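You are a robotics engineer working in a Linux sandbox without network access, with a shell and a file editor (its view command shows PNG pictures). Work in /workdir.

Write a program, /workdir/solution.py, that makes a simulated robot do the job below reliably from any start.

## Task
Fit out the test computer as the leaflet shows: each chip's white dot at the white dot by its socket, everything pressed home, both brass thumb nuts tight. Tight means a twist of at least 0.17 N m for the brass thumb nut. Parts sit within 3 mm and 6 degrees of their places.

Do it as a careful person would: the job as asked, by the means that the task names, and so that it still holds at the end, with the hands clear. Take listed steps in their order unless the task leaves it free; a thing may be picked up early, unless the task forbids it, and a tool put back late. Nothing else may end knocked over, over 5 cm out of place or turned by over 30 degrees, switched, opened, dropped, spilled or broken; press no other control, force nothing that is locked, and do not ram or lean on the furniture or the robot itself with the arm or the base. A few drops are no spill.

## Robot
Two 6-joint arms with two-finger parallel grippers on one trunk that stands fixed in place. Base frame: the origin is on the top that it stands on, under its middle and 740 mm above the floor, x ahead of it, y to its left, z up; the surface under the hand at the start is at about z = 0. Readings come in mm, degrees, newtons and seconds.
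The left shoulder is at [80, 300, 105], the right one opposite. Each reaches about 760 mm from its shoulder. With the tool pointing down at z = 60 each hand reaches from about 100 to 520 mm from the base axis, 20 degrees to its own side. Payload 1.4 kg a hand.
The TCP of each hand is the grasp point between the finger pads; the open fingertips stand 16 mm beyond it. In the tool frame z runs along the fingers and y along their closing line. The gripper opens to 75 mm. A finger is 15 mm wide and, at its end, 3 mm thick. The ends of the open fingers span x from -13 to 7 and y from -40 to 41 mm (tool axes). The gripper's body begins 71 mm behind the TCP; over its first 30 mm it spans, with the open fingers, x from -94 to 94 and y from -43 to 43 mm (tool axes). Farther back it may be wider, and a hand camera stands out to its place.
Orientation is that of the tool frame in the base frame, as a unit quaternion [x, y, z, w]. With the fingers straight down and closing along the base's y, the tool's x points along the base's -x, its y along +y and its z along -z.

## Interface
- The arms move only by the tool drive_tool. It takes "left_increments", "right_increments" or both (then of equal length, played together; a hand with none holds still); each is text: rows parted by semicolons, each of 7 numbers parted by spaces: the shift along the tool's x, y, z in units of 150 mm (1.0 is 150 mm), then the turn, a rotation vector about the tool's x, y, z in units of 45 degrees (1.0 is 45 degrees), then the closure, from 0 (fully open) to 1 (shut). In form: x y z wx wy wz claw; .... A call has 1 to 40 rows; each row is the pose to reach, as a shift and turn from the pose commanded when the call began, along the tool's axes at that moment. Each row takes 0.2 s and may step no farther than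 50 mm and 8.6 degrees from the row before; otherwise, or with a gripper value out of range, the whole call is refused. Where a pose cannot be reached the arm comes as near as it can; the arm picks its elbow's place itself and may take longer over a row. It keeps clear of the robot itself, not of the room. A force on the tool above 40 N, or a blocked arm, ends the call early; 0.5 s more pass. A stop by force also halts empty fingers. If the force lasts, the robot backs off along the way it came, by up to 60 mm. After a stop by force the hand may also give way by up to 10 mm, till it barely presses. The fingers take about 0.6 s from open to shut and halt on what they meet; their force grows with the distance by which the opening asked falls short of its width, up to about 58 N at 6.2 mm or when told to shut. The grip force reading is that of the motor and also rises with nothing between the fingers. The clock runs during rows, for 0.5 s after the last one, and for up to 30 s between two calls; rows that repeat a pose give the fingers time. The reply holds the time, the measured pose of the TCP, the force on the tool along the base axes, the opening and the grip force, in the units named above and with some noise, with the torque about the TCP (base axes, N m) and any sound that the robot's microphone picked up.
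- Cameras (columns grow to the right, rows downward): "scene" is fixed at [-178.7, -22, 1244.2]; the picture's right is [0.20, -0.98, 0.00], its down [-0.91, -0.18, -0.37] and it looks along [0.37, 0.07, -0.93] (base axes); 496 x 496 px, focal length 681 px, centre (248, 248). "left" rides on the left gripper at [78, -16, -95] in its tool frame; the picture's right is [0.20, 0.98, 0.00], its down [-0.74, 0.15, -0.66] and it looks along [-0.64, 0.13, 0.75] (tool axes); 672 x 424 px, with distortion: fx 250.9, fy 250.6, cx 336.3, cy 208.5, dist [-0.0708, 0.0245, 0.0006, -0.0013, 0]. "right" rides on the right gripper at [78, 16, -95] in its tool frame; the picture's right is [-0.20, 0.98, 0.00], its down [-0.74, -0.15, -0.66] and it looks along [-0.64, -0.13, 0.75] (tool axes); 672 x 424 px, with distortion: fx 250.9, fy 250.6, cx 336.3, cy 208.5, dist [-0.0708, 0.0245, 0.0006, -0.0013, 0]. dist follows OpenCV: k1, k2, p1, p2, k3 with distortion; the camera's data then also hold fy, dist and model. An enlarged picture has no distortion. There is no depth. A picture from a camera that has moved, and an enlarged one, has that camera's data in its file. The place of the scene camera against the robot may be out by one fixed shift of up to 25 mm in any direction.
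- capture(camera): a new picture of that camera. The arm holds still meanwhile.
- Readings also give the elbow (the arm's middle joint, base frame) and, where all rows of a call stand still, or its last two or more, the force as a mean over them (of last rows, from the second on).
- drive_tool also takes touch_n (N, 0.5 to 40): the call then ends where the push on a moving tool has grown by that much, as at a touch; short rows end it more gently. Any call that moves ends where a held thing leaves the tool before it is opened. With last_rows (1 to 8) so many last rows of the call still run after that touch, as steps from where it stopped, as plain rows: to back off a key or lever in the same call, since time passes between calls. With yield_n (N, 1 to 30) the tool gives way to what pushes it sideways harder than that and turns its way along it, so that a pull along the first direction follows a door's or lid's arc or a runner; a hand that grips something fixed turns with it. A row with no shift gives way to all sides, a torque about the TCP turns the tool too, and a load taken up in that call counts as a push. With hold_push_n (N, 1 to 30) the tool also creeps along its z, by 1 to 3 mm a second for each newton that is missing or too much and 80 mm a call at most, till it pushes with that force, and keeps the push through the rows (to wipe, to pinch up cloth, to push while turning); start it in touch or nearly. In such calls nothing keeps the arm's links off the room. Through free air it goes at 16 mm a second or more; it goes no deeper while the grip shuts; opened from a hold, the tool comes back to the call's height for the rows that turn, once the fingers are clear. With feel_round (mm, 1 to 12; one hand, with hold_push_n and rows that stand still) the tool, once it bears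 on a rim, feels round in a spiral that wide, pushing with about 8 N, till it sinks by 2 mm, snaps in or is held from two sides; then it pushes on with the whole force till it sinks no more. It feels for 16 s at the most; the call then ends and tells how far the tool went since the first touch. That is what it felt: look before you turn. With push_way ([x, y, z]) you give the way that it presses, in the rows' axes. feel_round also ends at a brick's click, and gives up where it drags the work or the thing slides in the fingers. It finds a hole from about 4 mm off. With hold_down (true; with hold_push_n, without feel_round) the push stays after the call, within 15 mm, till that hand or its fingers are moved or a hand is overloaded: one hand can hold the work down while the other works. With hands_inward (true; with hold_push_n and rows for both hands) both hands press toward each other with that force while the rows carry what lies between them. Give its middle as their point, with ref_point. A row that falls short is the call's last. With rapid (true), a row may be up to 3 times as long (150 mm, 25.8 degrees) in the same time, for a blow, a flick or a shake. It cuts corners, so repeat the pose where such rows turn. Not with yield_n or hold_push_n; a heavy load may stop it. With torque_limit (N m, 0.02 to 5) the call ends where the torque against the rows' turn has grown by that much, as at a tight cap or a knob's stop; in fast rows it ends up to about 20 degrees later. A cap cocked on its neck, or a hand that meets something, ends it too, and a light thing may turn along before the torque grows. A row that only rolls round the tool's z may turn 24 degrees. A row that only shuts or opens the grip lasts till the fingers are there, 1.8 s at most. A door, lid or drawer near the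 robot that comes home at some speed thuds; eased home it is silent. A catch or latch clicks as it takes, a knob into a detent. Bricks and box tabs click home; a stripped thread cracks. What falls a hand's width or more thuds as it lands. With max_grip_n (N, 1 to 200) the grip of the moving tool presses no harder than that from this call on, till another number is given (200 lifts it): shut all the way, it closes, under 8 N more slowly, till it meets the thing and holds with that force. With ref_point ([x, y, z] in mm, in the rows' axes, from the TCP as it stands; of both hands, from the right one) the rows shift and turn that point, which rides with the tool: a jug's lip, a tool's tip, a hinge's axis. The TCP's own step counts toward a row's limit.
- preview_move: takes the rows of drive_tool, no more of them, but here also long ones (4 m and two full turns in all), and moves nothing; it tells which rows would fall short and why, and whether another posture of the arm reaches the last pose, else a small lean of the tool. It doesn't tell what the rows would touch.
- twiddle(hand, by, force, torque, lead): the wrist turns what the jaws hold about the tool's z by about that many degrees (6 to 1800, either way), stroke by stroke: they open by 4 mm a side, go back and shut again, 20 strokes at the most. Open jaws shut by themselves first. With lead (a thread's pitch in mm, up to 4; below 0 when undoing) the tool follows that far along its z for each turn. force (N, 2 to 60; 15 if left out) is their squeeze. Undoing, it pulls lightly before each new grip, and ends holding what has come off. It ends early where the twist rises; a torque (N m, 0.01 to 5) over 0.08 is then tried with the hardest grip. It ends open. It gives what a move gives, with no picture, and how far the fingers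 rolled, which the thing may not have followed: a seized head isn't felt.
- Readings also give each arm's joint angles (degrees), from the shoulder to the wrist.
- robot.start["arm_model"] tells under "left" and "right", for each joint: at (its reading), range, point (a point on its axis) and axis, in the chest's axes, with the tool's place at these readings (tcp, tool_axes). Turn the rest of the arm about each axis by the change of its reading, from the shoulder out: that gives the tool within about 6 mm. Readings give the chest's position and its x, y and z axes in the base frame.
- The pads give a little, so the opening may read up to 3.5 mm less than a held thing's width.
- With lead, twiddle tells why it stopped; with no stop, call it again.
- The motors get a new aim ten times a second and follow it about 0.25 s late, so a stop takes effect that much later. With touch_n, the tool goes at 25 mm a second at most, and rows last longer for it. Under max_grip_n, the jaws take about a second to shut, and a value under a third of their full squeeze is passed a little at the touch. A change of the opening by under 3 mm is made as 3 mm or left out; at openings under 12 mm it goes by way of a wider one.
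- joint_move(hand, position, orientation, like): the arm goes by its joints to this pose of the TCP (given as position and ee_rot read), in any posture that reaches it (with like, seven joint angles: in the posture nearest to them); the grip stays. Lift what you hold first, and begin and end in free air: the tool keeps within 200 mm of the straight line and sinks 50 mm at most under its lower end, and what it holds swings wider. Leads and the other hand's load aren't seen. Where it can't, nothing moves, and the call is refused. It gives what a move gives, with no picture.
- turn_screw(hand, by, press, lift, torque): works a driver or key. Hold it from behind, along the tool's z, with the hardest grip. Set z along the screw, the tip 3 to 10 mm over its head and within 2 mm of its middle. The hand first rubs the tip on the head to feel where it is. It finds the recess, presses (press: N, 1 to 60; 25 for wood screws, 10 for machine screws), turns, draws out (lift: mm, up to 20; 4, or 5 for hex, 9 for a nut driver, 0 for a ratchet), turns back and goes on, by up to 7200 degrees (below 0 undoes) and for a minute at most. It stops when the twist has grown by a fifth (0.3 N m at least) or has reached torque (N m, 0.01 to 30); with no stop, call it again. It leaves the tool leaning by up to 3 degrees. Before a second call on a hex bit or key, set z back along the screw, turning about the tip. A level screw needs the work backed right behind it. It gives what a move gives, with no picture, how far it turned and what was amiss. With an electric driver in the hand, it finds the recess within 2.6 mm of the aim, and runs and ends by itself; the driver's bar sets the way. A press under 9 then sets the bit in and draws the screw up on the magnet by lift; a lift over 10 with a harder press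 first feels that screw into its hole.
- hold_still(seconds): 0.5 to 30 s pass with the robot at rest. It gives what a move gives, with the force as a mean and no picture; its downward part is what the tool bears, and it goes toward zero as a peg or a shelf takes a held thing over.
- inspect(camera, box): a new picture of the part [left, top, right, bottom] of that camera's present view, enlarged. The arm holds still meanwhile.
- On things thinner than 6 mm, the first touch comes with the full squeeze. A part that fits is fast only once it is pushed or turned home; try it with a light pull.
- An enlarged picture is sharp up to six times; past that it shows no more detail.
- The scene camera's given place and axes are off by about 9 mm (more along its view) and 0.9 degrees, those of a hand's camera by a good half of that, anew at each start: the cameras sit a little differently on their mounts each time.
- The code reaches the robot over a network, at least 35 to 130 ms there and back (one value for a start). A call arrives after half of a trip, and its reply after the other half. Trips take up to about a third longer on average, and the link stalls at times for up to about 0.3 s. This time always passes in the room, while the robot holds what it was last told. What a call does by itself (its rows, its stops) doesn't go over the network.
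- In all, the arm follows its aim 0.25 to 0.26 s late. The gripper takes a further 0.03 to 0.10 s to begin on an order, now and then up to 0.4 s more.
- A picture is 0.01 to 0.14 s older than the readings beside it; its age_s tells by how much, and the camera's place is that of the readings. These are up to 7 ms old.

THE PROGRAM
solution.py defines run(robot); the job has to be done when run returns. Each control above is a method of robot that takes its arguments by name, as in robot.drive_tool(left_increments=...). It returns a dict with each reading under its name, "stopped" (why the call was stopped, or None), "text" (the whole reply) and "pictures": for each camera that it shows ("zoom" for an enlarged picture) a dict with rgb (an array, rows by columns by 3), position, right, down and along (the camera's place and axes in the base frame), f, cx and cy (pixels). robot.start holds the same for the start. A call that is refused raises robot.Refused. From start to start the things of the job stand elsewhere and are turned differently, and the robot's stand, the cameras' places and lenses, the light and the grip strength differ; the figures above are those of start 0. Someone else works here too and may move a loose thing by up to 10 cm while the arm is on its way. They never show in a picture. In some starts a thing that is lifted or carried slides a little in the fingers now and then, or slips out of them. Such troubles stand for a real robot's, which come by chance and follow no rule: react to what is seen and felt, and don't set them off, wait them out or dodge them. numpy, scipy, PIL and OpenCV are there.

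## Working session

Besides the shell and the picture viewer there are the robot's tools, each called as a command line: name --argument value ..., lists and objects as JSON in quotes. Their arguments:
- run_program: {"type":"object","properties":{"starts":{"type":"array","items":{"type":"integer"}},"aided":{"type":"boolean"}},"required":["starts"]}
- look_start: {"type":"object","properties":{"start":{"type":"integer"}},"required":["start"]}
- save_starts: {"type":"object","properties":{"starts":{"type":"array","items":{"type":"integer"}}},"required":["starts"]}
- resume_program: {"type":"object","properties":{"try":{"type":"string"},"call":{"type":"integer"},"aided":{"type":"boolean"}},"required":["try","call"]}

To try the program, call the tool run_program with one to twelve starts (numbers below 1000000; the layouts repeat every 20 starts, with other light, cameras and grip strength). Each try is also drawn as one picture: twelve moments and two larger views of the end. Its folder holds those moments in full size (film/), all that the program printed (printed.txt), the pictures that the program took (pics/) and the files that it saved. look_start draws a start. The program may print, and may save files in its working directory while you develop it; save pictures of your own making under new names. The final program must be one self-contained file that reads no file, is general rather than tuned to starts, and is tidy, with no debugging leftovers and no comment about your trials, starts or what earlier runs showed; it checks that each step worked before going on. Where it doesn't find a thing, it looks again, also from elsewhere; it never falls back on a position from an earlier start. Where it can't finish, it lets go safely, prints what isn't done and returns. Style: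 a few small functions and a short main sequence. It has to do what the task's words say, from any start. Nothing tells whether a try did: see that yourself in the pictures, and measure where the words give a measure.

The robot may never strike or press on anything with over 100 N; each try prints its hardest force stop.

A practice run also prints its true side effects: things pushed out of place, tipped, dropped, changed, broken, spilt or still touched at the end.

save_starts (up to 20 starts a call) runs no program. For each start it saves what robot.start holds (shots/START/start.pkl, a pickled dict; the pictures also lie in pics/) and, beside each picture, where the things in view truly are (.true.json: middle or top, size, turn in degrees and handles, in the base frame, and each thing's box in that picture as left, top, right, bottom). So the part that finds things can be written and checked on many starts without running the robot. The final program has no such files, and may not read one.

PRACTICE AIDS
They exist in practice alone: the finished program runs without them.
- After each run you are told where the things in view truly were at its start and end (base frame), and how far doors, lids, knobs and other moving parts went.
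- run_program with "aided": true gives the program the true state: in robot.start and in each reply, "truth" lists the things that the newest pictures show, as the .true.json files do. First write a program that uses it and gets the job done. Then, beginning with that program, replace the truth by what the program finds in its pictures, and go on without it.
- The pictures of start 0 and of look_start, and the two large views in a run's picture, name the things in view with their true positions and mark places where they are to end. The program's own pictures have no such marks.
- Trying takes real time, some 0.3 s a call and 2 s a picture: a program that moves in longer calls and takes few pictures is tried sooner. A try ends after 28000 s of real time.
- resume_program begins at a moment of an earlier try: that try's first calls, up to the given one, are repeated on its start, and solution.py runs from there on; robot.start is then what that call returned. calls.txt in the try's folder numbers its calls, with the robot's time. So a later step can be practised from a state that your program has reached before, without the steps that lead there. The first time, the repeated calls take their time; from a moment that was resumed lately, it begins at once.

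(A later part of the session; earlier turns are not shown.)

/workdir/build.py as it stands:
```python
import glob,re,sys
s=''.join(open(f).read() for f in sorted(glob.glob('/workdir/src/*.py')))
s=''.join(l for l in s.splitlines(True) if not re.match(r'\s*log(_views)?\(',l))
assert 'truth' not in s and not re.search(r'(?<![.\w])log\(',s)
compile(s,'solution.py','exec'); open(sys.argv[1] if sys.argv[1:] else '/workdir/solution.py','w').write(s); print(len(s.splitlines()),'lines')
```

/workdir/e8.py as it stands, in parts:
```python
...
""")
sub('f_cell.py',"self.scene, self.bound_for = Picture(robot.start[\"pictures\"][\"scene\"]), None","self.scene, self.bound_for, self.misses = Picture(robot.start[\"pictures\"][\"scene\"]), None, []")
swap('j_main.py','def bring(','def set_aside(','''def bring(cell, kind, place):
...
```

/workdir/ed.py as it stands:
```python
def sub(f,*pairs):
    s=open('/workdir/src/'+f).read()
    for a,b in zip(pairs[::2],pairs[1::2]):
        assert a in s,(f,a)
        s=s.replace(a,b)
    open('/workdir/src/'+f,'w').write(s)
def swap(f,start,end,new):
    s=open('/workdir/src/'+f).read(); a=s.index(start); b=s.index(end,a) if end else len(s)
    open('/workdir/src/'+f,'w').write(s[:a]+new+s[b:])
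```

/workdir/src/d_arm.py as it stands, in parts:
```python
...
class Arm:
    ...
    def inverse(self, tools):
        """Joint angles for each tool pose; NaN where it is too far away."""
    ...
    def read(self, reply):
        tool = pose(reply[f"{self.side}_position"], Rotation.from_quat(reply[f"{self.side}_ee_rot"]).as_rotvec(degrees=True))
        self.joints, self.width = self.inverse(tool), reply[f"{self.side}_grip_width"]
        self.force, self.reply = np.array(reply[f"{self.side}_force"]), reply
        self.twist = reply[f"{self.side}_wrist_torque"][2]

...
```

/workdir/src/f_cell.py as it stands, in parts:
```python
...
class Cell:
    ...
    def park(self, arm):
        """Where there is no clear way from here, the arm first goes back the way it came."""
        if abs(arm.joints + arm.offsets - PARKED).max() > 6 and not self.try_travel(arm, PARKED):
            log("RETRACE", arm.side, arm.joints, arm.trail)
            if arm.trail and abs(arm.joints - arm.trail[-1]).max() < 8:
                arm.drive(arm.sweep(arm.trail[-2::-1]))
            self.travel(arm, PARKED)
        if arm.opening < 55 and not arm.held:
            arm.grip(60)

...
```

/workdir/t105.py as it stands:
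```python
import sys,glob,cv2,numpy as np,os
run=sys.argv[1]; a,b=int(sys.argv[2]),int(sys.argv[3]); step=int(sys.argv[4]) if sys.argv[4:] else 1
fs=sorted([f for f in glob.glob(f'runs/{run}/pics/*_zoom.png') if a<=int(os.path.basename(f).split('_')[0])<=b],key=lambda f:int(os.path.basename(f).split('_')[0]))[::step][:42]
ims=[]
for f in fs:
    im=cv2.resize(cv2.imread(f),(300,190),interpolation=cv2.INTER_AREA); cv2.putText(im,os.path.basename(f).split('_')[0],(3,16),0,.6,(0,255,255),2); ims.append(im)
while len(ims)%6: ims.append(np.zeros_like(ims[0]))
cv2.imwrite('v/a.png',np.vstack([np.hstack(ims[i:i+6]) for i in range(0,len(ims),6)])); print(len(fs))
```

```bash
cd /workdir && python - <<'EOF'
from ed import *
sub('f_cell.py', 'abs(arm.joints - arm.trail[-1]).max() < 8', 'abs(arm.inverse(arm.told) - arm.trail[-1]).max() < 3')
EOF
sed -n '/    def drive/,/    def sweep/p' src/d_arm.py | cut -c1-180; python build.py && cp solution.py old/built_090.py && cp -r src old/src_090 && python - <<'EOF'
import ast,builtins,importlib.util
src=open('/workdir/solution.py').read(); tree=ast.parse(src)
spec=importlib.util.spec_from_file_location('s','/workdir/solution.py'); m=importlib.util.module_from_spec(spec); spec.loader.exec_module(m)
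names={n.id for n in ast.walk(tree) if isinstance(n,ast.Name) and isinstance(n.ctx,ast.Load)}
bound={n.id for n in ast.walk(tree) if isinstance(n,ast.Name) and not isinstance(n.ctx,ast.Load)}|{a.arg for a in ast.walk(tree) if isinstance(a,ast.arg)}|{n.name for n in ast.walk(tree) if isinstance(n,(ast.FunctionDef,ast.ClassDef,ast.ExceptHandler))}
print('undefined:',names-bound-set(dir(m))-set(dir(builtins)))
EOF
diff old/built_088.py solution.py
```

```text
    def drive(self, path, **options):
        """Plays a path of joint angles, as the motors read them. Tells whether it ran to its end."""
        for tools in np.split(self.forward(np.array(path)), range(len(path) % 40 or 40, len(path), 40)):
            steps = inv(self.told) @ tools
            rows = [np.r_[step[:3, 3] / 150, turn_of(step) / 45, 1 - self.opening / OPENING] for step in steps]
            text = ";".join(" ".join(f"{value:.5f}" for value in row) for row in rows)
            self.read(self.robot.drive_tool(**{f"{self.side}_increments": text}, **options))
            stopped = self.reply["stopped"] or "out of reach" in self.reply["text"]
            self.told = self.forward(self.joints) if self.reply["stopped"] else self.told @ steps[-1]
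            if stopped or self.adrift:
                self.anchor()
            if self.held and self.width < 0.7 * self.held_width - 0.35:
                part, self.held = self.held, None
                part.pose = self.tool @ part.in_hand
                raise Lost(part)
            if stopped:
                return False
        return True

    def anchor(self):
        """After a move that fell short, the command is not known exactly: it is set anew, to where the arm is."""
        tool, self.adrift = self.forward(self.joints), True
        position, orientation, like = (self.reply[f"{self.side}_{name}"] for name in ("position", "ee_rot", "joint angles"))
        with contextlib.suppress(self.robot.Refused):
            self.read(self.robot.joint_move(hand=self.side, position=position, orientation=orientation, like=like))
            self.told, self.adrift = tool, False

    def sweep(self, stops, stride=35.0):
2167 lines
undefined: set()
560c560
<         self.lag, self.tint, self.drift = np.zeros(6), 1.0, np.eye(4)
---
>         self.lag, self.tint, self.drift, self.trail = np.zeros(6), 1.0, np.eye(4), []
971,973c971,973
<         stops = route(arm, joints, self.relief(), load)
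<         arm.drift = np.eye(4)
<         if not arm.drive(arm.sweep([stop - arm.offsets for stop in stops])) or norm(gap(arm.tool, arm.forward(joints))[:3]) > 25:
---
>         stops = [stop - arm.offsets for stop in route(arm, joints, self.relief(), load)]
>         arm.drift, arm.trail = np.eye(4), [arm.inverse(arm.told), *stops]
>         if not arm.drive(arm.sweep(stops)) or norm(gap(arm.tool, arm.forward(joints))[:3]) > 25:
1000c1000,1003
<         if abs(arm.joints + arm.offsets - PARKED).max() > 6:
---
>         """Where there is no clear way from here, the arm first goes back the way it came."""
>         if abs(arm.joints + arm.offsets - PARKED).max() > 6 and not self.try_travel(arm, PARKED):
>             if arm.trail and abs(arm.inverse(arm.told) - arm.trail[-1]).max() < 3:
>                 arm.drive(arm.sweep(arm.trail[-2::-1]))
```

```bash
cd /workdir && sed -i 's/abs(arm.inverse(arm.told) - arm.trail\[-1\]).max() < 3/abs(arm.inverse(arm.told) - arm.trail[-1]).max() < 8/' src/f_cell.py && python build.py && cp solution.py old/built_090.py && cp src/*.py old/src_090/ && python -c "import solution" && grep -n "arm.trail\[-1\]" solution.py
```

```text
2167 lines
1002:            if arm.trail and abs(arm.inverse(arm.told) - arm.trail[-1]).max() < 8:
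```

run_program --starts '[422,423,424,425,426,427,428,429,430,431,432,433]'

```text
start 422: the program ran to its end; ended at 2044 s after 945 calls; force stops 1, the hardest at 40 N; side effects: none; picture: runs/090_start422/film.png
truly, at the start (base frame, mm): card clamp bar middle [479.0, 227.0, 4.0], turned -16.0 degrees; processor chip middle [255.0, 386.0, 16.0], turned -83.0 degrees; video chip middle [340.0, 438.0, 16.0], turned 97.0 degrees; test rom chip middle [246.0, 459.0, 16.0], turned 97.0 degrees; test rom chip middle [292.0, 458.0, 16.0], turned -83.0 degrees; clock chip middle [300.0, 390.0, 18.0], turned -83.0 degrees; blade fuse middle [146.0, 128.0, 3.0], turned 146.0 degrees; blade fuse middle [358.0, 357.0, 3.0], turned 45.0 degrees; memory module middle [158.0, -41.0, 20.0], turned -96.0 degrees; memory module middle [186.0, -44.0, 20.0], turned -96.0 degrees; memory module middle [214.0, -47.0, 20.0], turned -96.0 degrees; memory module middle [242.0, -50.0, 20.0], turned -96.0 degrees; blue plug-in card middle [311.0, -57.0, 41.0], turned -96.0 degrees; yellow plug-in card middle [345.0, -61.0, 41.0], turned -96.0 degrees; red plug-in card middle [277.0, -54.0, 41.0], turned -96.0 degrees; brass thumb nut middle [466.0, 114.0, 7.0], turned 24.0 degrees
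truly, at the end (base frame, mm): card clamp bar middle [362.0, 235.0, 90.0], turned -90.0 degrees; processor chip middle [277.0, 268.0, 20.0], turned -90.0 degrees; video chip middle [277.0, 196.0, 20.0], turned -90.0 degrees; test rom chip middle [277.0, 134.0, 20.0], turned -90.0 degrees; test rom chip middle [277.0, 83.0, 20.0], turned -90.0 degrees; clock chip middle [237.0, 272.0, 23.0], turned -90.0 degrees; heat sink middle [277.0, 196.0, 29.0], turned -90.0 degrees; blade fuse middle [239.0, 164.0, 27.0], turned -90.0 degrees; blade fuse middle [239.0, 206.0, 27.0], turned 90.0 degrees; memory module middle [400.0, 112.0, 29.0], turned -90.0 degrees; memory module middle [376.0, 112.0, 29.0], turned -90.0 degrees; memory module middle [352.0, 112.0, 29.0], turned -90.0 degrees; memory module middle [328.0, 112.0, 29.0], turned -90.0 degrees; blue plug-in card middle [334.0, 235.0, 52.0], turned -90.0 degrees; yellow plug-in card middle [360.0, 235.0, 52.0], turned -90.0 degrees; red plug-in card middle [386.0, 235.0, 52.0], turned -90.0 degrees
Done: every part is home and both thumb nuts are tight.

start 423: the program ran to its end; ended at 2192 s after 1069 calls; force stops 2, the hardest at 40 N; side effects: none; picture: runs/090_start423/film.png
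truly, at the start (base frame, mm): card clamp bar middle [488.0, 53.0, 4.0], turned 132.0 degrees; video chip middle [299.0, 563.0, 16.0], turned 78.0 degrees; clock chip middle [246.0, 531.0, 18.0], turned -102.0 degrees; heat sink middle [456.0, 429.0, 6.0], turned -64.0 degrees; blade fuse middle [165.0, 352.0, 3.0], turned -64.0 degrees; blade fuse middle [437.0, 571.0, 3.0], turned -161.0 degrees; memory module middle [164.0, 63.0, 20.0], turned -83.0 degrees; memory module middle [191.0, 67.0, 20.0], turned -83.0 degrees; memory module middle [219.0, 70.0, 20.0], turned -83.0 degrees; memory module middle [247.0, 74.0, 20.0], turned -83.0 degrees; blue plug-in card middle [316.0, 83.0, 41.0], turned -83.0 degrees; yellow plug-in card middle [350.0, 87.0, 41.0], turned -83.0 degrees; red plug-in card middle [282.0, 79.0, 41.0], turned -83.0 degrees; brass thumb nut middle [477.0, 266.0, 7.0], turned -99.0 degrees; brass thumb nut middle [464.0, 174.0, 7.0], turned -57.0 degrees; lever unit middle [440.0, -295.0, 41.0], turned -82.0 degrees
truly, at the end (base frame, mm): card clamp bar middle [360.0, 385.0, 90.0], turned 90.0 degrees; processor chip middle [277.0, 418.0, 20.0], turned -90.0 degrees; video chip middle [277.0, 346.0, 20.0], turned -90.0 degrees; test rom chip middle [277.0, 284.0, 20.0], turned -90.0 degrees; clock chip middle [237.0, 422.0, 23.0], turned -91.0 degrees; heat sink middle [277.0, 346.0, 29.0], turned 90.0 degrees; blade fuse middle [239.0, 314.0, 27.0], turned -90.0 degrees; blade fuse middle [239.0, 356.0, 27.0], turned -90.0 degrees; blue plug-in card middle [334.0, 385.0, 52.0], turned -90.0 degrees; yellow plug-in card middle [360.0, 385.0, 52.0], turned -90.0 degrees; red plug-in card middle [386.0, 385.0, 52.0], turned -90.0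 degrees; brass thumb nut middle [312.0, 385.0, 101.0], turned 86.0 degrees; brass thumb nut middle [410.0, 385.0, 101.0], turned -37.0 degrees; test computer board middle [315.0, 330.0, 51.0], turned -90.0 degrees; arcade stick case middle [295.0, -400.0, 29.0], turned -90.0 degrees; lever unit middle [440.0, -295.0, 41.0], turned -82.0 degrees
Done: every part is home and both thumb nuts are tight.

start 424: the program ran to its end; ended at 2511 s after 1152 calls; force stops 0; side effects: none; picture: runs/090_start424/film.png
truly, at the start (base frame, mm): card clamp bar middle [463.0, 92.0, 4.0], turned 8.0 degrees; processor chip middle [235.0, 256.0, 16.0], turned -101.0 degrees; video chip middle [331.0, 280.0, 16.0], turned 79.0 degrees; test rom chip middle [249.0, 329.0, 16.0], turned 79.0 degrees; test rom chip middle [292.0, 314.0, 16.0], turned -101.0 degrees; clock chip middle [279.0, 247.0, 18.0], turned -101.0 degrees; heat sink middle [532.0, 330.0, 6.0], turned -73.0 degrees; blade fuse middle [467.0, 247.0, 3.0], turned 121.0 degrees; blade fuse middle [155.0, 254.0, 3.0], turned -51.0 degrees; memory module middle [189.0, -211.0, 20.0], turned -85.0 degrees; memory module middle [217.0, -209.0, 20.0], turned -85.0 degrees; memory module middle [245.0, -207.0, 20.0], turned -85.0 degrees; memory module middle [273.0, -204.0, 20.0], turned -85.0 degrees; blue plug-in card middle [342.0, -199.0, 41.0], turned -85.0 degrees; yellow plug-in card middle [376.0, -196.0, 41.0], turned -85.0 degrees; red plug-in card middle [308.0, -201.0, 41.0], turned -85.0 degrees
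truly, at the end (base frame, mm): card clamp bar middle [362.0, 85.0, 90.0], turned 90.0 degrees; processor chip middle [277.0, 118.0, 20.0], turned -90.0 degrees; video chip middle [277.0, 46.0, 20.0], turned -90.0 degrees; test rom chip middle [277.0, -16.0, 20.0], turned -90.0 degrees; test rom chip middle [277.0, -67.0, 20.0], turned -90.0 degrees; clock chip middle [237.0, 122.0, 23.0], turned -90.0 degrees; heat sink middle [277.0, 46.0, 29.0], turned 90.0 degrees; blade fuse middle [239.0, 56.0, 27.0], turned 90.0 degrees; blade fuse middle [239.0, 14.0, 27.0], turned -90.0 degrees; memory module middle [328.0, -38.0, 29.0], turned -90.0 degrees; memory module middle [352.0, -38.0, 29.0], turned -90.0 degrees; memory module middle [376.0, -37.0, 29.0], turned -90.0 degrees; memory module middle [400.0, -37.0, 29.0], turned -90.0 degrees; blue plug-in card middle [334.0, 85.0, 52.0], turned -90.0 degrees; yellow plug-in card middle [360.0, 85.0, 52.0], turned -90.0 degrees; red plug-in card middle [386.0, 85.0, 52.0], turned -90.0 degrees
Done: every part is home and both thumb nuts are tight.

start 425: the program ran to its end; ended at 2384 s after 1133 calls; force stops 1, the hardest at 40 N; side effects: none; picture: runs/090_start425/film.png
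truly, at the start (base frame, mm): card clamp bar middle [464.0, 65.0, 4.0], turned -12.0 degrees; processor chip middle [233.0, 273.0, 16.0], turned -97.0 degrees; video chip middle [328.0, 302.0, 16.0], turned 83.0 degrees; test rom chip middle [243.0, 346.0, 16.0], turned 83.0 degrees; test rom chip middle [287.0, 334.0, 16.0], turned -97.0 degrees; clock chip middle [278.0, 266.0, 18.0], turned -97.0 degrees; heat sink middle [487.0, 285.0, 6.0], turned -128.0 degrees; blade fuse middle [489.0, 213.0, 3.0], turned 84.0 degrees; blade fuse middle [86.0, 84.0, 3.0], turned 151.0 degrees; memory module middle [269.0, -258.0, 20.0], turned -74.0 degrees; memory module middle [295.0, -251.0, 20.0], turned -74.0 degrees; memory module middle [322.0, -243.0, 20.0], turned -74.0 degrees; memory module middle [349.0, -235.0, 20.0], turned -74.0 degrees; blue plug-in card middle [416.0, -216.0, 41.0], turned -74.0 degrees; yellow plug-in card middle [449.0, -206.0, 41.0], turned -74.0 degrees; red plug-in card middle [384.0, -225.0, 41.0], turned -74.0 degrees
truly, at the end (base frame, mm): card clamp bar middle [361.0, 85.0, 90.0], turned 90.0 degrees; processor chip middle [277.0, 118.0, 20.0], turned -90.0 degrees; video chip middle [277.0, 46.0, 20.0], turned -90.0 degrees; test rom chip middle [277.0, -67.0, 20.0], turned -89.0 degrees; test rom chip middle [277.0, -16.0, 20.0], turned -90.0 degrees; clock chip middle [237.0, 122.0, 23.0], turned -89.0 degrees; heat sink middle [277.0, 46.0, 29.0], turned 91.0 degrees; blade fuse middle [239.0, 14.0, 27.0], turned 90.0 degrees; blade fuse middle [239.0, 56.0, 27.0], turned -90.0 degrees; memory module middle [328.0, -38.0, 29.0], turned -90.0 degrees; memory module middle [352.0, -37.0, 29.0], turned -90.0 degrees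; memory module middle [376.0, -38.0, 29.0], turned -90.0 degrees; memory module middle [400.0, -38.0, 29.0], turned -90.0 degrees; blue plug-in card middle [334.0, 85.0, 52.0], turned -90.0 degrees; yellow plug-in card middle [360.0, 85.0, 52.0], turned -90.0 degrees; red plug-in card middle [386.0, 85.0, 52.0], turned -90.0 degrees
Done: every part is home and both thumb nuts are tight.

start 426: the program ran to its end; ended at 2322 s after 1094 calls; force stops 0; side effects: none; picture: runs/090_start426/film.png
truly, at the start (base frame, mm): card clamp bar middle [451.0, 63.0, 4.0], turned 2.0 degrees; processor chip middle [203.0, 226.0, 16.0], turned -93.0 degrees; video chip middle [295.0, 262.0, 16.0], turned 87.0 degrees; test rom chip middle [207.0, 300.0, 16.0], turned 87.0 degrees; test rom chip middle [251.0, 290.0, 16.0], turned -93.0 degrees; clock chip middle [248.0, 222.0, 18.0], turned -93.0 degrees; heat sink middle [459.0, 330.0, 6.0], turned 49.0 degrees; blade fuse middle [147.0, 27.0, 3.0], turned 143.0 degrees; blade fuse middle [151.0, 112.0, 3.0], turned 65.0 degrees; memory module middle [146.0, -208.0, 20.0], turned -89.0 degrees; memory module middle [174.0, -208.0, 20.0], turned -89.0 degrees; memory module middle [202.0, -208.0, 20.0], turned -89.0 degrees; memory module middle [230.0, -208.0, 20.0], turned -89.0 degrees; blue plug-in card middle [300.0, -207.0, 41.0], turned -89.0 degrees; yellow plug-in card middle [334.0, -207.0, 41.0], turned -89.0 degrees; red plug-in card middle [266.0, -207.0, 41.0], turned -89.0 degrees
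truly, at the end (base frame, mm): card clamp bar middle [362.0, 86.0, 90.0], turned 90.0 degrees; processor chip middle [277.0, 118.0, 20.0], turned -90.0 degrees; test rom chip middle [277.0, -67.0, 20.0], turned -89.0 degrees; test rom chip middle [277.0, -16.0, 20.0], turned -90.0 degrees; clock chip middle [237.0, 122.0, 23.0], turned -90.0 degrees; heat sink middle [277.0, 46.0, 29.0], turned -90.0 degrees; blade fuse middle [239.0, 14.0, 27.0], turned -90.0 degrees; blade fuse middle [239.0, 56.0, 27.0], turned 90.0 degrees; memory module middle [328.0, -38.0, 29.0], turned -90.0 degrees; memory module middle [352.0, -38.0, 29.0], turned -90.0 degrees; memory module middle [376.0, -38.0, 29.0], turned -90.0 degrees; memory module middle [400.0, -37.0, 29.0], turned -90.0 degrees; blue plug-in card middle [334.0, 85.0, 52.0], turned -90.0 degrees; yellow plug-in card middle [360.0, 85.0, 52.0], turned -90.0 degrees; red plug-in card middle [386.0, 85.0, 52.0], turned -90.0 degrees; brass thumb nut middle [410.0, 85.0, 101.0], turned -69.0 degrees
Done: every part is home and both thumb nuts are tight.

start 427: the program ran to its end; ended at 2264 s after 1070 calls; force stops 0; side effects: none; picture: runs/090_start427/film.png
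truly, at the start (base frame, mm): card clamp bar middle [471.0, 41.0, 4.0], turned -23.0 degrees; processor chip middle [243.0, 260.0, 16.0], turned -87.0 degrees; video chip middle [331.0, 305.0, 16.0], turned 93.0 degrees; test rom chip middle [240.0, 334.0, 16.0], turned 93.0 degrees; test rom chip middle [285.0, 329.0, 16.0], turned -87.0 degrees; clock chip middle [312.0, 244.0, 19.0], turned 154.0 degrees; heat sink middle [475.0, 259.0, 6.0], turned 94.0 degrees; blade fuse middle [180.0, 313.0, 3.0], turned -113.0 degrees; blade fuse middle [92.0, 89.0, 3.0], turned 68.0 degrees; memory module middle [202.0, -192.0, 20.0], turned -98.0 degrees; memory module middle [230.0, -195.0, 20.0], turned -98.0 degrees; memory module middle [257.0, -199.0, 20.0], turned -98.0 degrees; memory module middle [285.0, -203.0, 20.0], turned -98.0 degrees; blue plug-in card middle [354.0, -212.0, 41.0], turned -98.0 degrees; yellow plug-in card middle [388.0, -217.0, 41.0], turned -98.0 degrees; red plug-in card middle [321.0, -208.0, 41.0], turned -98.0 degrees
truly, at the end (base frame, mm): card clamp bar middle [361.0, 85.0, 90.0], turned 90.0 degrees; processor chip middle [277.0, 118.0, 20.0], turned -90.0 degrees; video chip middle [277.0, 46.0, 20.0], turned -90.0 degrees; test rom chip middle [277.0, -67.0, 20.0], turned -90.0 degrees; test rom chip middle [277.0, -16.0, 20.0], turned -90.0 degrees; clock chip middle [237.0, 122.0, 23.0], turned -90.0 degrees; heat sink middle [277.0, 46.0, 29.0], turned -90.0 degrees; blade fuse middle [239.0, 14.0, 27.0], turned -90.0 degrees; blade fuse middle [239.0, 56.0, 27.0], turned -90.0 degrees; memory module middle [328.0, -38.0, 29.0], turned -90.0 degrees; memory module middle [352.0, -38.0, 29.0], turned -90.0 degrees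; memory module middle [376.0, -38.0, 29.0], turned -90.0 degrees; memory module middle [400.0, -38.0, 29.0], turned -90.0 degrees; blue plug-in card middle [334.0, 85.0, 52.0], turned -90.0 degrees; yellow plug-in card middle [360.0, 85.0, 52.0], turned -90.0 degrees; red plug-in card middle [386.0, 85.0, 52.0], turned -90.0 degrees
Done: every part is home and both thumb nuts are tight.

start 428: the program ran to its end; ended at 2076 s after 1028 calls; force stops 1, the hardest at 40 N; side effects: none; picture: runs/090_start428/film.png
truly, at the start (base frame, mm): card clamp bar middle [472.0, 277.0, 4.0], turned 11.0 degrees; processor chip middle [240.0, 422.0, 16.0], turned -90.0 degrees; video chip middle [330.0, 463.0, 16.0], turned 90.0 degrees; test rom chip middle [240.0, 496.0, 16.0], turned 90.0 degrees; test rom chip middle [285.0, 489.0, 16.0], turned -90.0 degrees; clock chip middle [305.0, 407.0, 12.0], turned 106.0 degrees; heat sink middle [463.0, 471.0, 6.0], turned -91.0 degrees; blade fuse middle [328.0, 574.0, 3.0], turned -137.0 degrees; blade fuse middle [273.0, 568.0, 3.0], turned 95.0 degrees; memory module middle [218.0, -53.0, 20.0], turned -76.0 degrees; memory module middle [245.0, -46.0, 20.0], turned -76.0 degrees; memory module middle [272.0, -40.0, 20.0], turned -76.0 degrees; memory module middle [300.0, -33.0, 20.0], turned -76.0 degrees; blue plug-in card middle [367.0, -17.0, 41.0], turned -76.0 degrees; yellow plug-in card middle [400.0, -9.0, 41.0], turned -76.0 degrees; red plug-in card middle [334.0, -25.0, 41.0], turned -76.0 degrees
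truly, at the end (base frame, mm): card clamp bar middle [361.0, 285.0, 90.0], turned 90.0 degrees; processor chip middle [277.0, 318.0, 20.0], turned -90.0 degrees; video chip middle [277.0, 246.0, 20.0], turned -90.0 degrees; test rom chip middle [277.0, 184.0, 20.0], turned -90.0 degrees; test rom chip middle [277.0, 133.0, 20.0], turned -90.0 degrees; clock chip middle [237.0, 322.0, 23.0], turned -90.0 degrees; heat sink middle [277.0, 246.0, 29.0], turned -90.0 degrees; blade fuse middle [239.0, 256.0, 27.0], turned 90.0 degrees; blade fuse middle [239.0, 214.0, 27.0], turned -90.0 degrees; memory module middle [400.0, 162.0, 29.0], turned -90.0 degrees; memory module middle [376.0, 162.0, 29.0], turned -90.0 degrees; memory module middle [352.0, 162.0, 29.0], turned -90.0 degrees; memory module middle [328.0, 162.0, 29.0], turned -90.0 degrees; blue plug-in card middle [334.0, 285.0, 52.0], turned -90.0 degrees; yellow plug-in card middle [360.0, 285.0, 52.0], turned -90.0 degrees; red plug-in card middle [386.0, 285.0, 52.0], turned -90.0 degrees
Done: every part is home and both thumb nuts are tight.

start 429: the program ran to its end; ended at 2405 s after 1121 calls; force stops 0; side effects: none; picture: runs/090_start429/film.png
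truly, at the start (base frame, mm): card clamp bar middle [466.0, 159.0, 4.0], turned 174.0 degrees; processor chip middle [240.0, 222.0, 16.0], turned -90.0 degrees; video chip middle [330.0, 263.0, 16.0], turned 90.0 degrees; test rom chip middle [240.0, 296.0, 16.0], turned 90.0 degrees; test rom chip middle [285.0, 289.0, 16.0], turned -90.0 degrees; clock chip middle [285.0, 221.0, 18.0], turned -90.0 degrees; heat sink middle [340.0, 380.0, 6.0], turned 10.0 degrees; blade fuse middle [129.0, 319.0, 3.0], turned 87.0 degrees; blade fuse middle [363.0, 181.0, 3.0], turned -69.0 degrees; memory module middle [180.0, -194.0, 20.0], turned -102.0 degrees; memory module middle [208.0, -200.0, 20.0], turned -102.0 degrees; memory module middle [235.0, -206.0, 20.0], turned -102.0 degrees; memory module middle [262.0, -211.0, 20.0], turned -102.0 degrees; blue plug-in card middle [331.0, -225.0, 41.0], turned -102.0 degrees; yellow plug-in card middle [364.0, -232.0, 41.0], turned -102.0 degrees; red plug-in card middle [297.0, -219.0, 41.0], turned -102.0 degrees
truly, at the end (base frame, mm): card clamp bar middle [362.0, 85.0, 90.0], turned -90.0 degrees; processor chip middle [277.0, 118.0, 20.0], turned -90.0 degrees; video chip middle [277.0, 46.0, 20.0], turned -90.0 degrees; test rom chip middle [277.0, -67.0, 20.0], turned -90.0 degrees; test rom chip middle [277.0, -16.0, 20.0], turned -90.0 degrees; clock chip middle [237.0, 122.0, 23.0], turned -89.0 degrees; heat sink middle [277.0, 46.0, 29.0], turned -90.0 degrees; blade fuse middle [239.0, 56.0, 27.0], turned 90.0 degrees; blade fuse middle [239.0, 14.0, 27.0], turned -90.0 degrees; memory module middle [328.0, -38.0, 29.0], turned -90.0 degrees; memory module middle [352.0, -38.0, 29.0], turned -90.0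 degrees; memory module middle [376.0, -38.0, 29.0], turned -90.0 degrees; memory module middle [400.0, -38.0, 29.0], turned -90.0 degrees; blue plug-in card middle [334.0, 85.0, 52.0], turned -90.0 degrees; yellow plug-in card middle [360.0, 85.0, 52.0], turned -90.0 degrees; red plug-in card middle [386.0, 85.0, 52.0], turned -90.0 degrees
Done: every part is home and both thumb nuts are tight.

start 430: the program ran to its end; ended at 2373 s after 1104 calls; force stops 0; side effects: none; picture: runs/090_start430/film.png
truly, at the start (base frame, mm): card clamp bar middle [467.0, 375.0, 4.0], turned 6.0 degrees; processor chip middle [123.0, 545.0, 16.0], turned -96.0 degrees; video chip middle [217.0, 575.0, 16.0], turned 84.0 degrees; test rom chip middle [131.0, 618.0, 16.0], turned 84.0 degrees; test rom chip middle [175.0, 606.0, 16.0], turned -96.0 degrees; clock chip middle [168.0, 539.0, 18.0], turned -96.0 degrees; heat sink middle [132.0, 379.0, 6.0], turned 172.0 degrees; blade fuse middle [134.0, 691.0, 3.0], turned -45.0 degrees; blade fuse middle [227.0, 492.0, 4.0], turned -166.0 degrees; memory module middle [181.0, 64.0, 20.0], turned -86.0 degrees; memory module middle [209.0, 66.0, 20.0], turned -86.0 degrees; memory module middle [237.0, 68.0, 20.0], turned -86.0 degrees; memory module middle [265.0, 71.0, 20.0], turned -86.0 degrees; blue plug-in card middle [334.0, 76.0, 41.0], turned -86.0 degrees; yellow plug-in card middle [368.0, 78.0, 41.0], turned -86.0 degrees; red plug-in card middle [301.0, 73.0, 41.0], turned -86.0 degrees
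truly, at the end (base frame, mm): card clamp bar middle [361.0, 385.0, 90.0], turned -90.0 degrees; processor chip middle [277.0, 418.0, 20.0], turned -90.0 degrees; video chip middle [277.0, 346.0, 20.0], turned -90.0 degrees; test rom chip middle [277.0, 284.0, 20.0], turned -90.0 degrees; clock chip middle [237.0, 422.0, 23.0], turned -90.0 degrees; heat sink middle [277.0, 346.0, 29.0], turned -90.0 degrees; blade fuse middle [239.0, 314.0, 27.0], turned -90.0 degrees; blade fuse middle [239.0, 356.0, 27.0], turned 90.0 degrees; memory module middle [352.0, 262.0, 29.0], turned -90.0 degrees; blue plug-in card middle [334.0, 385.0, 52.0], turned -90.0 degrees; yellow plug-in card middle [360.0, 385.0, 52.0], turned -90.0 degrees; red plug-in card middle [386.0, 385.0, 52.0], turned -90.0 degrees; brass thumb nut middle [410.0, 385.0, 101.0], turned -52.0 degrees; brass thumb nut middle [312.0, 385.0, 101.0], turned 24.0 degrees; test computer board middle [315.0, 330.0, 51.0], turned -90.0 degrees; arcade stick case middle [295.0, -400.0, 29.0], turned -90.0 degrees
Done: every part is home and both thumb nuts are tight.

start 431: the program ran to its end; ended at 2918 s after 1338 calls; force stops 0; side effects: none; picture: runs/090_start431/film.png
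truly, at the start (base frame, mm): card clamp bar middle [83.0, 100.0, 4.0], turned 127.0 degrees; test rom chip middle [164.0, 449.0, 16.0], turned 97.0 degrees; test rom chip middle [209.0, 448.0, 16.0], turned -83.0 degrees; heat sink middle [413.0, 299.0, 6.0], turned -165.0 degrees; blade fuse middle [-23.0, 412.0, 3.0], turned -52.0 degrees; blade fuse middle [126.0, 233.0, 3.0], turned 89.0 degrees; memory module middle [167.0, -54.0, 20.0], turned -108.0 degrees; memory module middle [194.0, -63.0, 20.0], turned -108.0 degrees; memory module middle [221.0, -71.0, 20.0], turned -108.0 degrees; memory module middle [247.0, -80.0, 20.0], turned -108.0 degrees; blue plug-in card middle [314.0, -101.0, 41.0], turned -108.0 degrees; yellow plug-in card middle [346.0, -111.0, 41.0], turned -108.0 degrees; red plug-in card middle [281.0, -91.0, 41.0], turned -108.0 degrees; brass thumb nut middle [403.0, 111.0, 7.0], turned -23.0 degrees; brass thumb nut middle [429.0, 1.0, 7.0], turned -70.0 degrees; control panel middle [305.0, -288.0, 28.0], turned 0.0 degrees
truly, at the end (base frame, mm): card clamp bar middle [311.0, 234.0, 91.0], turned -90.0 degrees; processor chip middle [227.0, 268.0, 20.0], turned -90.0 degrees; video chip middle [227.0, 196.0, 20.0], turned -90.0 degrees; test rom chip middle [227.0, 134.0, 20.0], turned -90.0 degrees; test rom chip middle [227.0, 83.0, 20.0], turned -90.0 degrees; clock chip middle [187.0, 272.0, 23.0], turned -90.0 degrees; heat sink middle [227.0, 196.0, 29.0], turned 90.0 degrees; blade fuse middle [189.0, 164.0, 27.0], turned -90.0 degrees; blade fuse middle [189.0, 206.0, 26.0], turned 90.0 degrees; memory module middle [350.0, 112.0, 29.0], turned -90.0 degrees; memory module middle [326.0, 112.0, 29.0], turned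 -90.0 degrees; memory module middle [278.0, 112.0, 29.0], turned -90.0 degrees; memory module middle [302.0, 112.0, 29.0], turned -90.0 degrees; blue plug-in card middle [284.0, 235.0, 52.0], turned -90.0 degrees; yellow plug-in card middle [310.0, 235.0, 52.0], turned -90.0 degrees; red plug-in card middle [336.0, 235.0, 52.0], turned -90.0 degrees
Stopped: the thumb nut can't be fitted (no thumb nut is in sight). Not fitted: thumb nut.

start 432: the program ran to its end; ended at 2417 s after 1132 calls; force stops 1, the hardest at 40 N; side effects: none; picture: runs/090_start432/film.png
truly, at the start (base frame, mm): card clamp bar middle [469.0, 103.0, 4.0], turned 22.0 degrees; processor chip middle [257.0, 223.0, 16.0], turned -89.0 degrees; video chip middle [346.0, 266.0, 16.0], turned 91.0 degrees; test rom chip middle [255.0, 297.0, 16.0], turned 91.0 degrees; test rom chip middle [300.0, 291.0, 16.0], turned -89.0 degrees; clock chip middle [302.0, 223.0, 18.0], turned -89.0 degrees; heat sink middle [365.0, 380.0, 6.0], turned -166.0 degrees; blade fuse middle [395.0, 259.0, 9.0], turned 137.0 degrees; blade fuse middle [296.0, 362.0, 3.0], turned 15.0 degrees; memory module middle [228.0, -255.0, 20.0], turned -83.0 degrees; memory module middle [256.0, -251.0, 20.0], turned -83.0 degrees; memory module middle [284.0, -248.0, 20.0], turned -83.0 degrees; memory module middle [311.0, -245.0, 20.0], turned -83.0 degrees; blue plug-in card middle [381.0, -236.0, 41.0], turned -83.0 degrees; yellow plug-in card middle [414.0, -232.0, 41.0], turned -83.0 degrees; red plug-in card middle [347.0, -240.0, 41.0], turned -83.0 degrees
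truly, at the end (base frame, mm): card clamp bar middle [362.0, 85.0, 90.0], turned 90.0 degrees; processor chip middle [277.0, 118.0, 20.0], turned -90.0 degrees; video chip middle [277.0, 46.0, 20.0], turned -90.0 degrees; test rom chip middle [277.0, -67.0, 20.0], turned -90.0 degrees; test rom chip middle [277.0, -16.0, 20.0], turned -90.0 degrees; clock chip middle [237.0, 122.0, 23.0], turned -90.0 degrees; heat sink middle [277.0, 46.0, 29.0], turned 90.0 degrees; blade fuse middle [239.0, 14.0, 27.0], turned 90.0 degrees; blade fuse middle [239.0, 56.0, 27.0], turned 90.0 degrees; memory module middle [328.0, -37.0, 29.0], turned -90.0 degrees; memory module middle [352.0, -37.0, 29.0], turned -90.0 degrees; memory module middle [376.0, -37.0, 29.0], turned -90.0 degrees; memory module middle [400.0, -37.0, 29.0], turned -90.0 degrees; blue plug-in card middle [334.0, 85.0, 52.0], turned -90.0 degrees; yellow plug-in card middle [360.0, 85.0, 52.0], turned -90.0 degrees; red plug-in card middle [386.0, 85.0, 52.0], turned -90.0 degrees
Done: every part is home and both thumb nuts are tight.

start 433: the program ran to its end; ended at 2323 s after 1114 calls; force stops 0; side effects: none; picture: runs/090_start433/film.png
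truly, at the start (base frame, mm): card clamp bar middle [467.0, 111.0, 4.0], turned 20.0 degrees; processor chip middle [244.0, 211.0, 16.0], turned -86.0 degrees; video chip middle [331.0, 257.0, 16.0], turned 94.0 degrees; test rom chip middle [239.0, 284.0, 16.0], turned 94.0 degrees; test rom chip middle [285.0, 280.0, 16.0], turned -86.0 degrees; clock chip middle [289.0, 212.0, 18.0], turned -86.0 degrees; heat sink middle [474.0, 253.0, 6.0], turned -95.0 degrees; blade fuse middle [256.0, 391.0, 3.0], turned -31.0 degrees; blade fuse middle [164.0, 208.0, 3.0], turned -29.0 degrees; memory module middle [159.0, -190.0, 20.0], turned -86.0 degrees; memory module middle [187.0, -188.0, 20.0], turned -86.0 degrees; memory module middle [215.0, -186.0, 20.0], turned -86.0 degrees; memory module middle [242.0, -184.0, 20.0], turned -86.0 degrees; blue plug-in card middle [312.0, -179.0, 41.0], turned -86.0 degrees; yellow plug-in card middle [346.0, -177.0, 41.0], turned -86.0 degrees; red plug-in card middle [278.0, -181.0, 41.0], turned -86.0 degrees
truly, at the end (base frame, mm): card clamp bar middle [362.0, 85.0, 90.0], turned 90.0 degrees; processor chip middle [277.0, 118.0, 20.0], turned -90.0 degrees; video chip middle [277.0, 46.0, 20.0], turned -90.0 degrees; test rom chip middle [277.0, -67.0, 20.0], turned -90.0 degrees; test rom chip middle [277.0, -16.0, 20.0], turned -90.0 degrees; clock chip middle [237.0, 122.0, 23.0], turned -89.0 degrees; heat sink middle [277.0, 46.0, 29.0], turned 90.0 degrees; blade fuse middle [239.0, 14.0, 27.0], turned -90.0 degrees; blade fuse middle [239.0, 56.0, 27.0], turned -90.0 degrees; memory module middle [328.0, -38.0, 29.0], turned -90.0 degrees; memory module middle [352.0, -38.0, 29.0], turned -90.0 degrees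; memory module middle [376.0, -38.0, 29.0], turned -90.0 degrees; memory module middle [400.0, -38.0, 29.0], turned -90.0 degrees; blue plug-in card middle [334.0, 85.0, 52.0], turned -90.0 degrees; yellow plug-in card middle [360.0, 85.0, 52.0], turned -90.0 degrees; red plug-in card middle [386.0, 85.0, 52.0], turned -90.0 degrees
Done: every part is home and both thumb nuts are tight.
```

```bash
cd /workdir; cmp solution.py old/built_090.py && echo "solution = tested build"; timeout 40 python - <<'EOF'
import cv2,numpy as np,glob,os
ims=[]
for s in range(422,434):
    fs=sorted(glob.glob(f'runs/090_start{s}/pics/*_zoom.png'),key=lambda f:int(os.path.basename(f).split('_')[0]))
    film=cv2.imread(f'runs/090_start{s}/film.png')
    a=cv2.resize(film[600:1000,120:520],(300,300),interpolation=cv2.INTER_AREA)
    b=cv2.resize(cv2.imread(fs[-1]),(330,300),interpolation=cv2.INTER_AREA)
    im=np.hstack([a,b]); cv2.putText(im,str(s),(3,290),0,.8,(0,255,255),2); ims.append(im)
cv2.imwrite('v/end.png',np.vstack([np.hstack(ims[i:i+3]) for i in range(0,12,3)]))
calls=[l.split() for l in open('runs/090_start431/calls.txt')]
ins=[int(c[0]) for c in calls if c[-1]=='inspect']
fs=sorted(int(os.path.basename(f).split('_')[0]) for f in glob.glob('runs/090_start431/pics/*_zoom.png'))
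last=max(int(a[0]) for a,b,c,d in zip(calls,calls[1:],calls[2:],calls[3:]) if all(x[-1]=='drive_tool' for x in (a,b,c,d)))
m=[f for c,f in zip(ins,fs) if last-60<=c<=last+45]; print(last,m[0],m[-1],len(m))
os.system(f'python t105.py 090_start431 {m[0]} {m[-1]} {1+len(m)//43}')
EOF
```

```text
solution = tested build
30
921 922 1030 30
```

View /workdir/v/end.png

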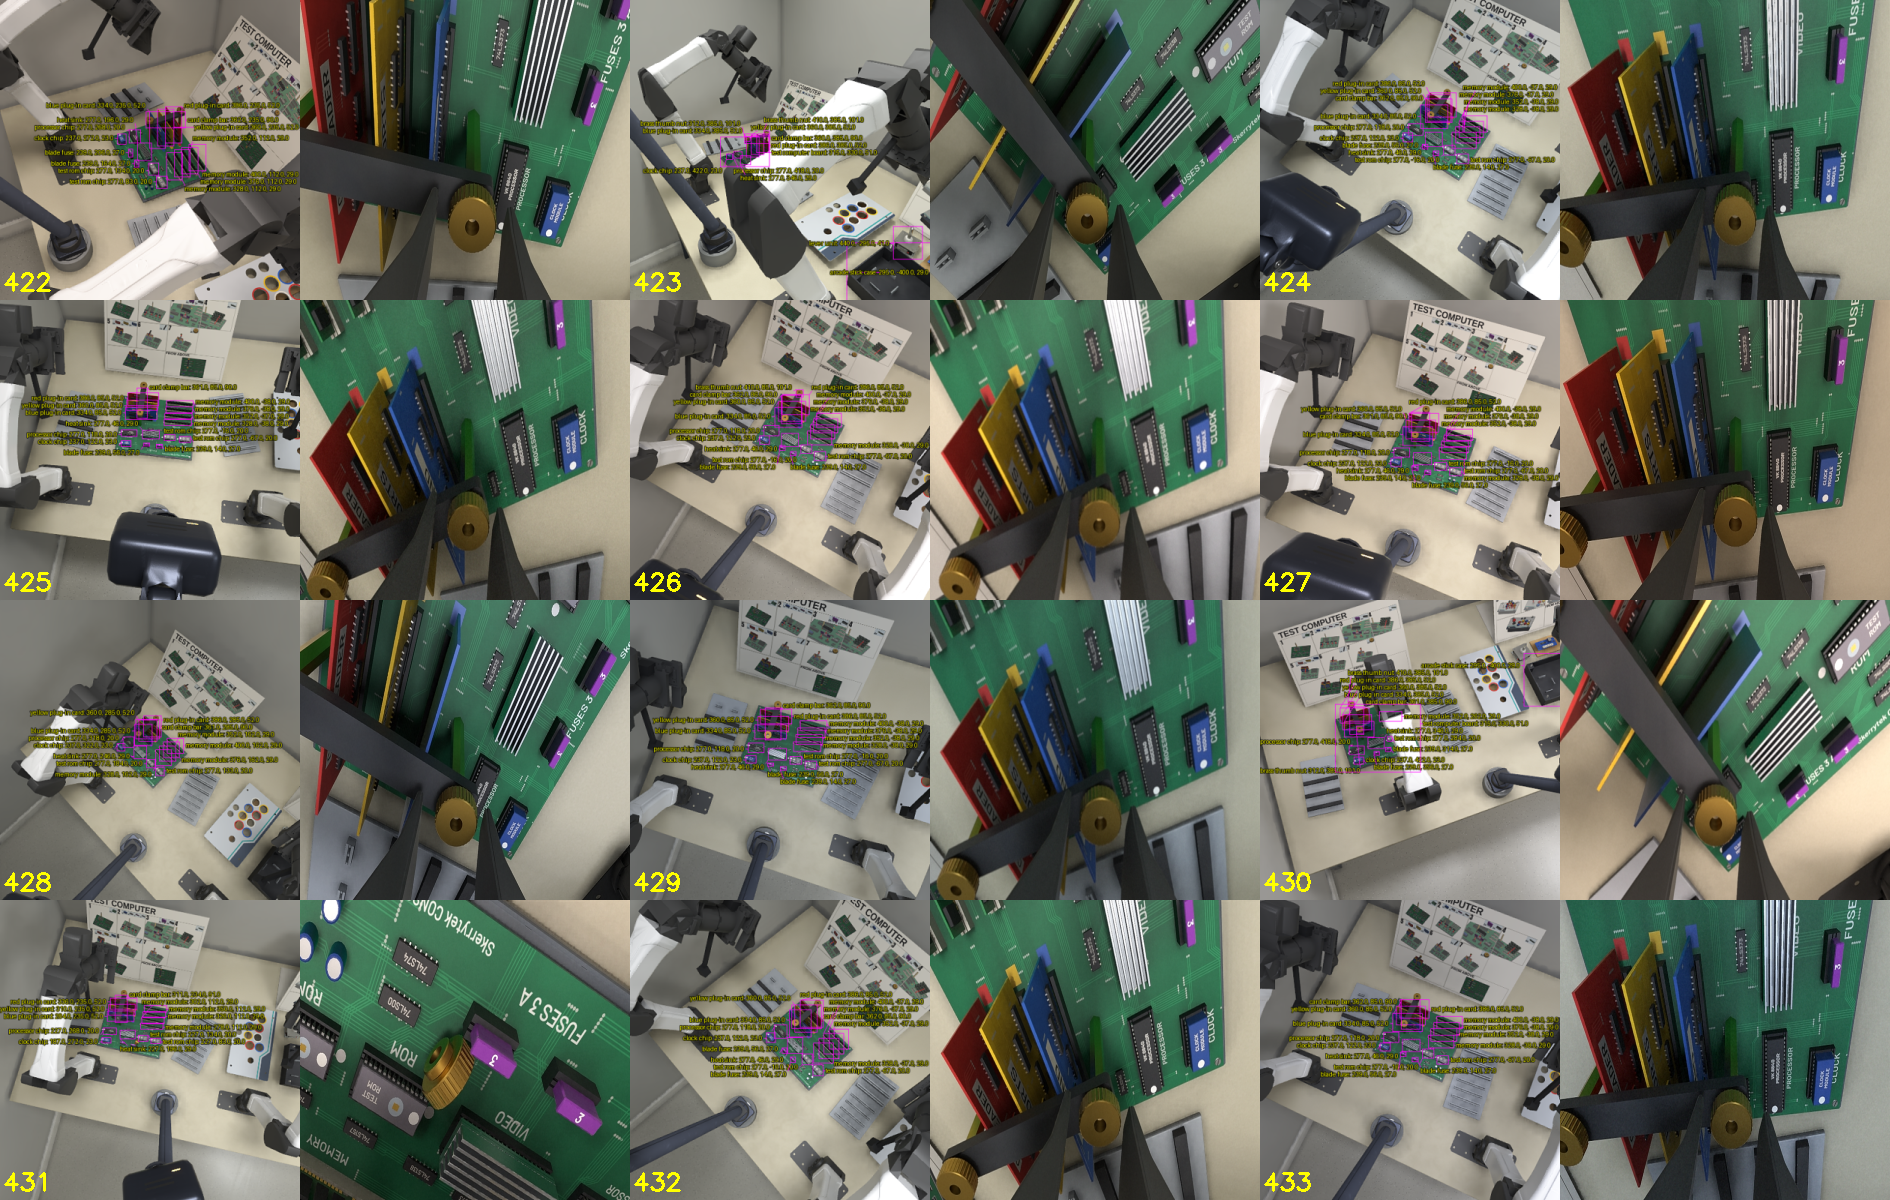

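View /workdir/v/a.png

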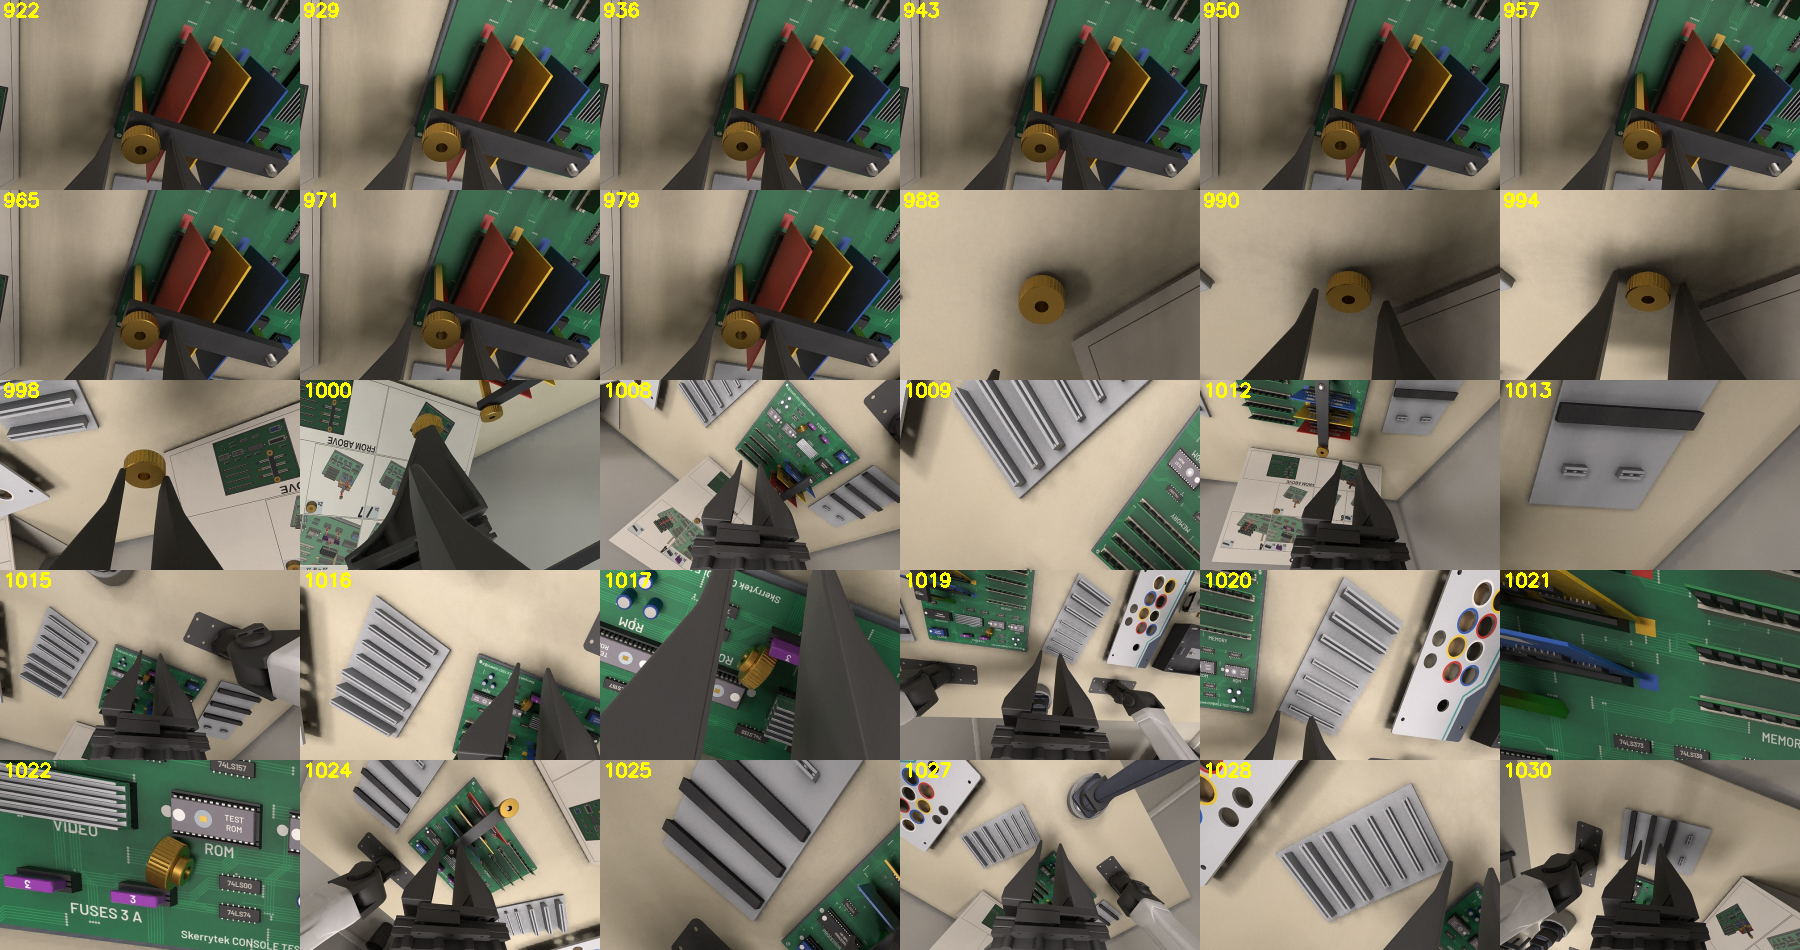

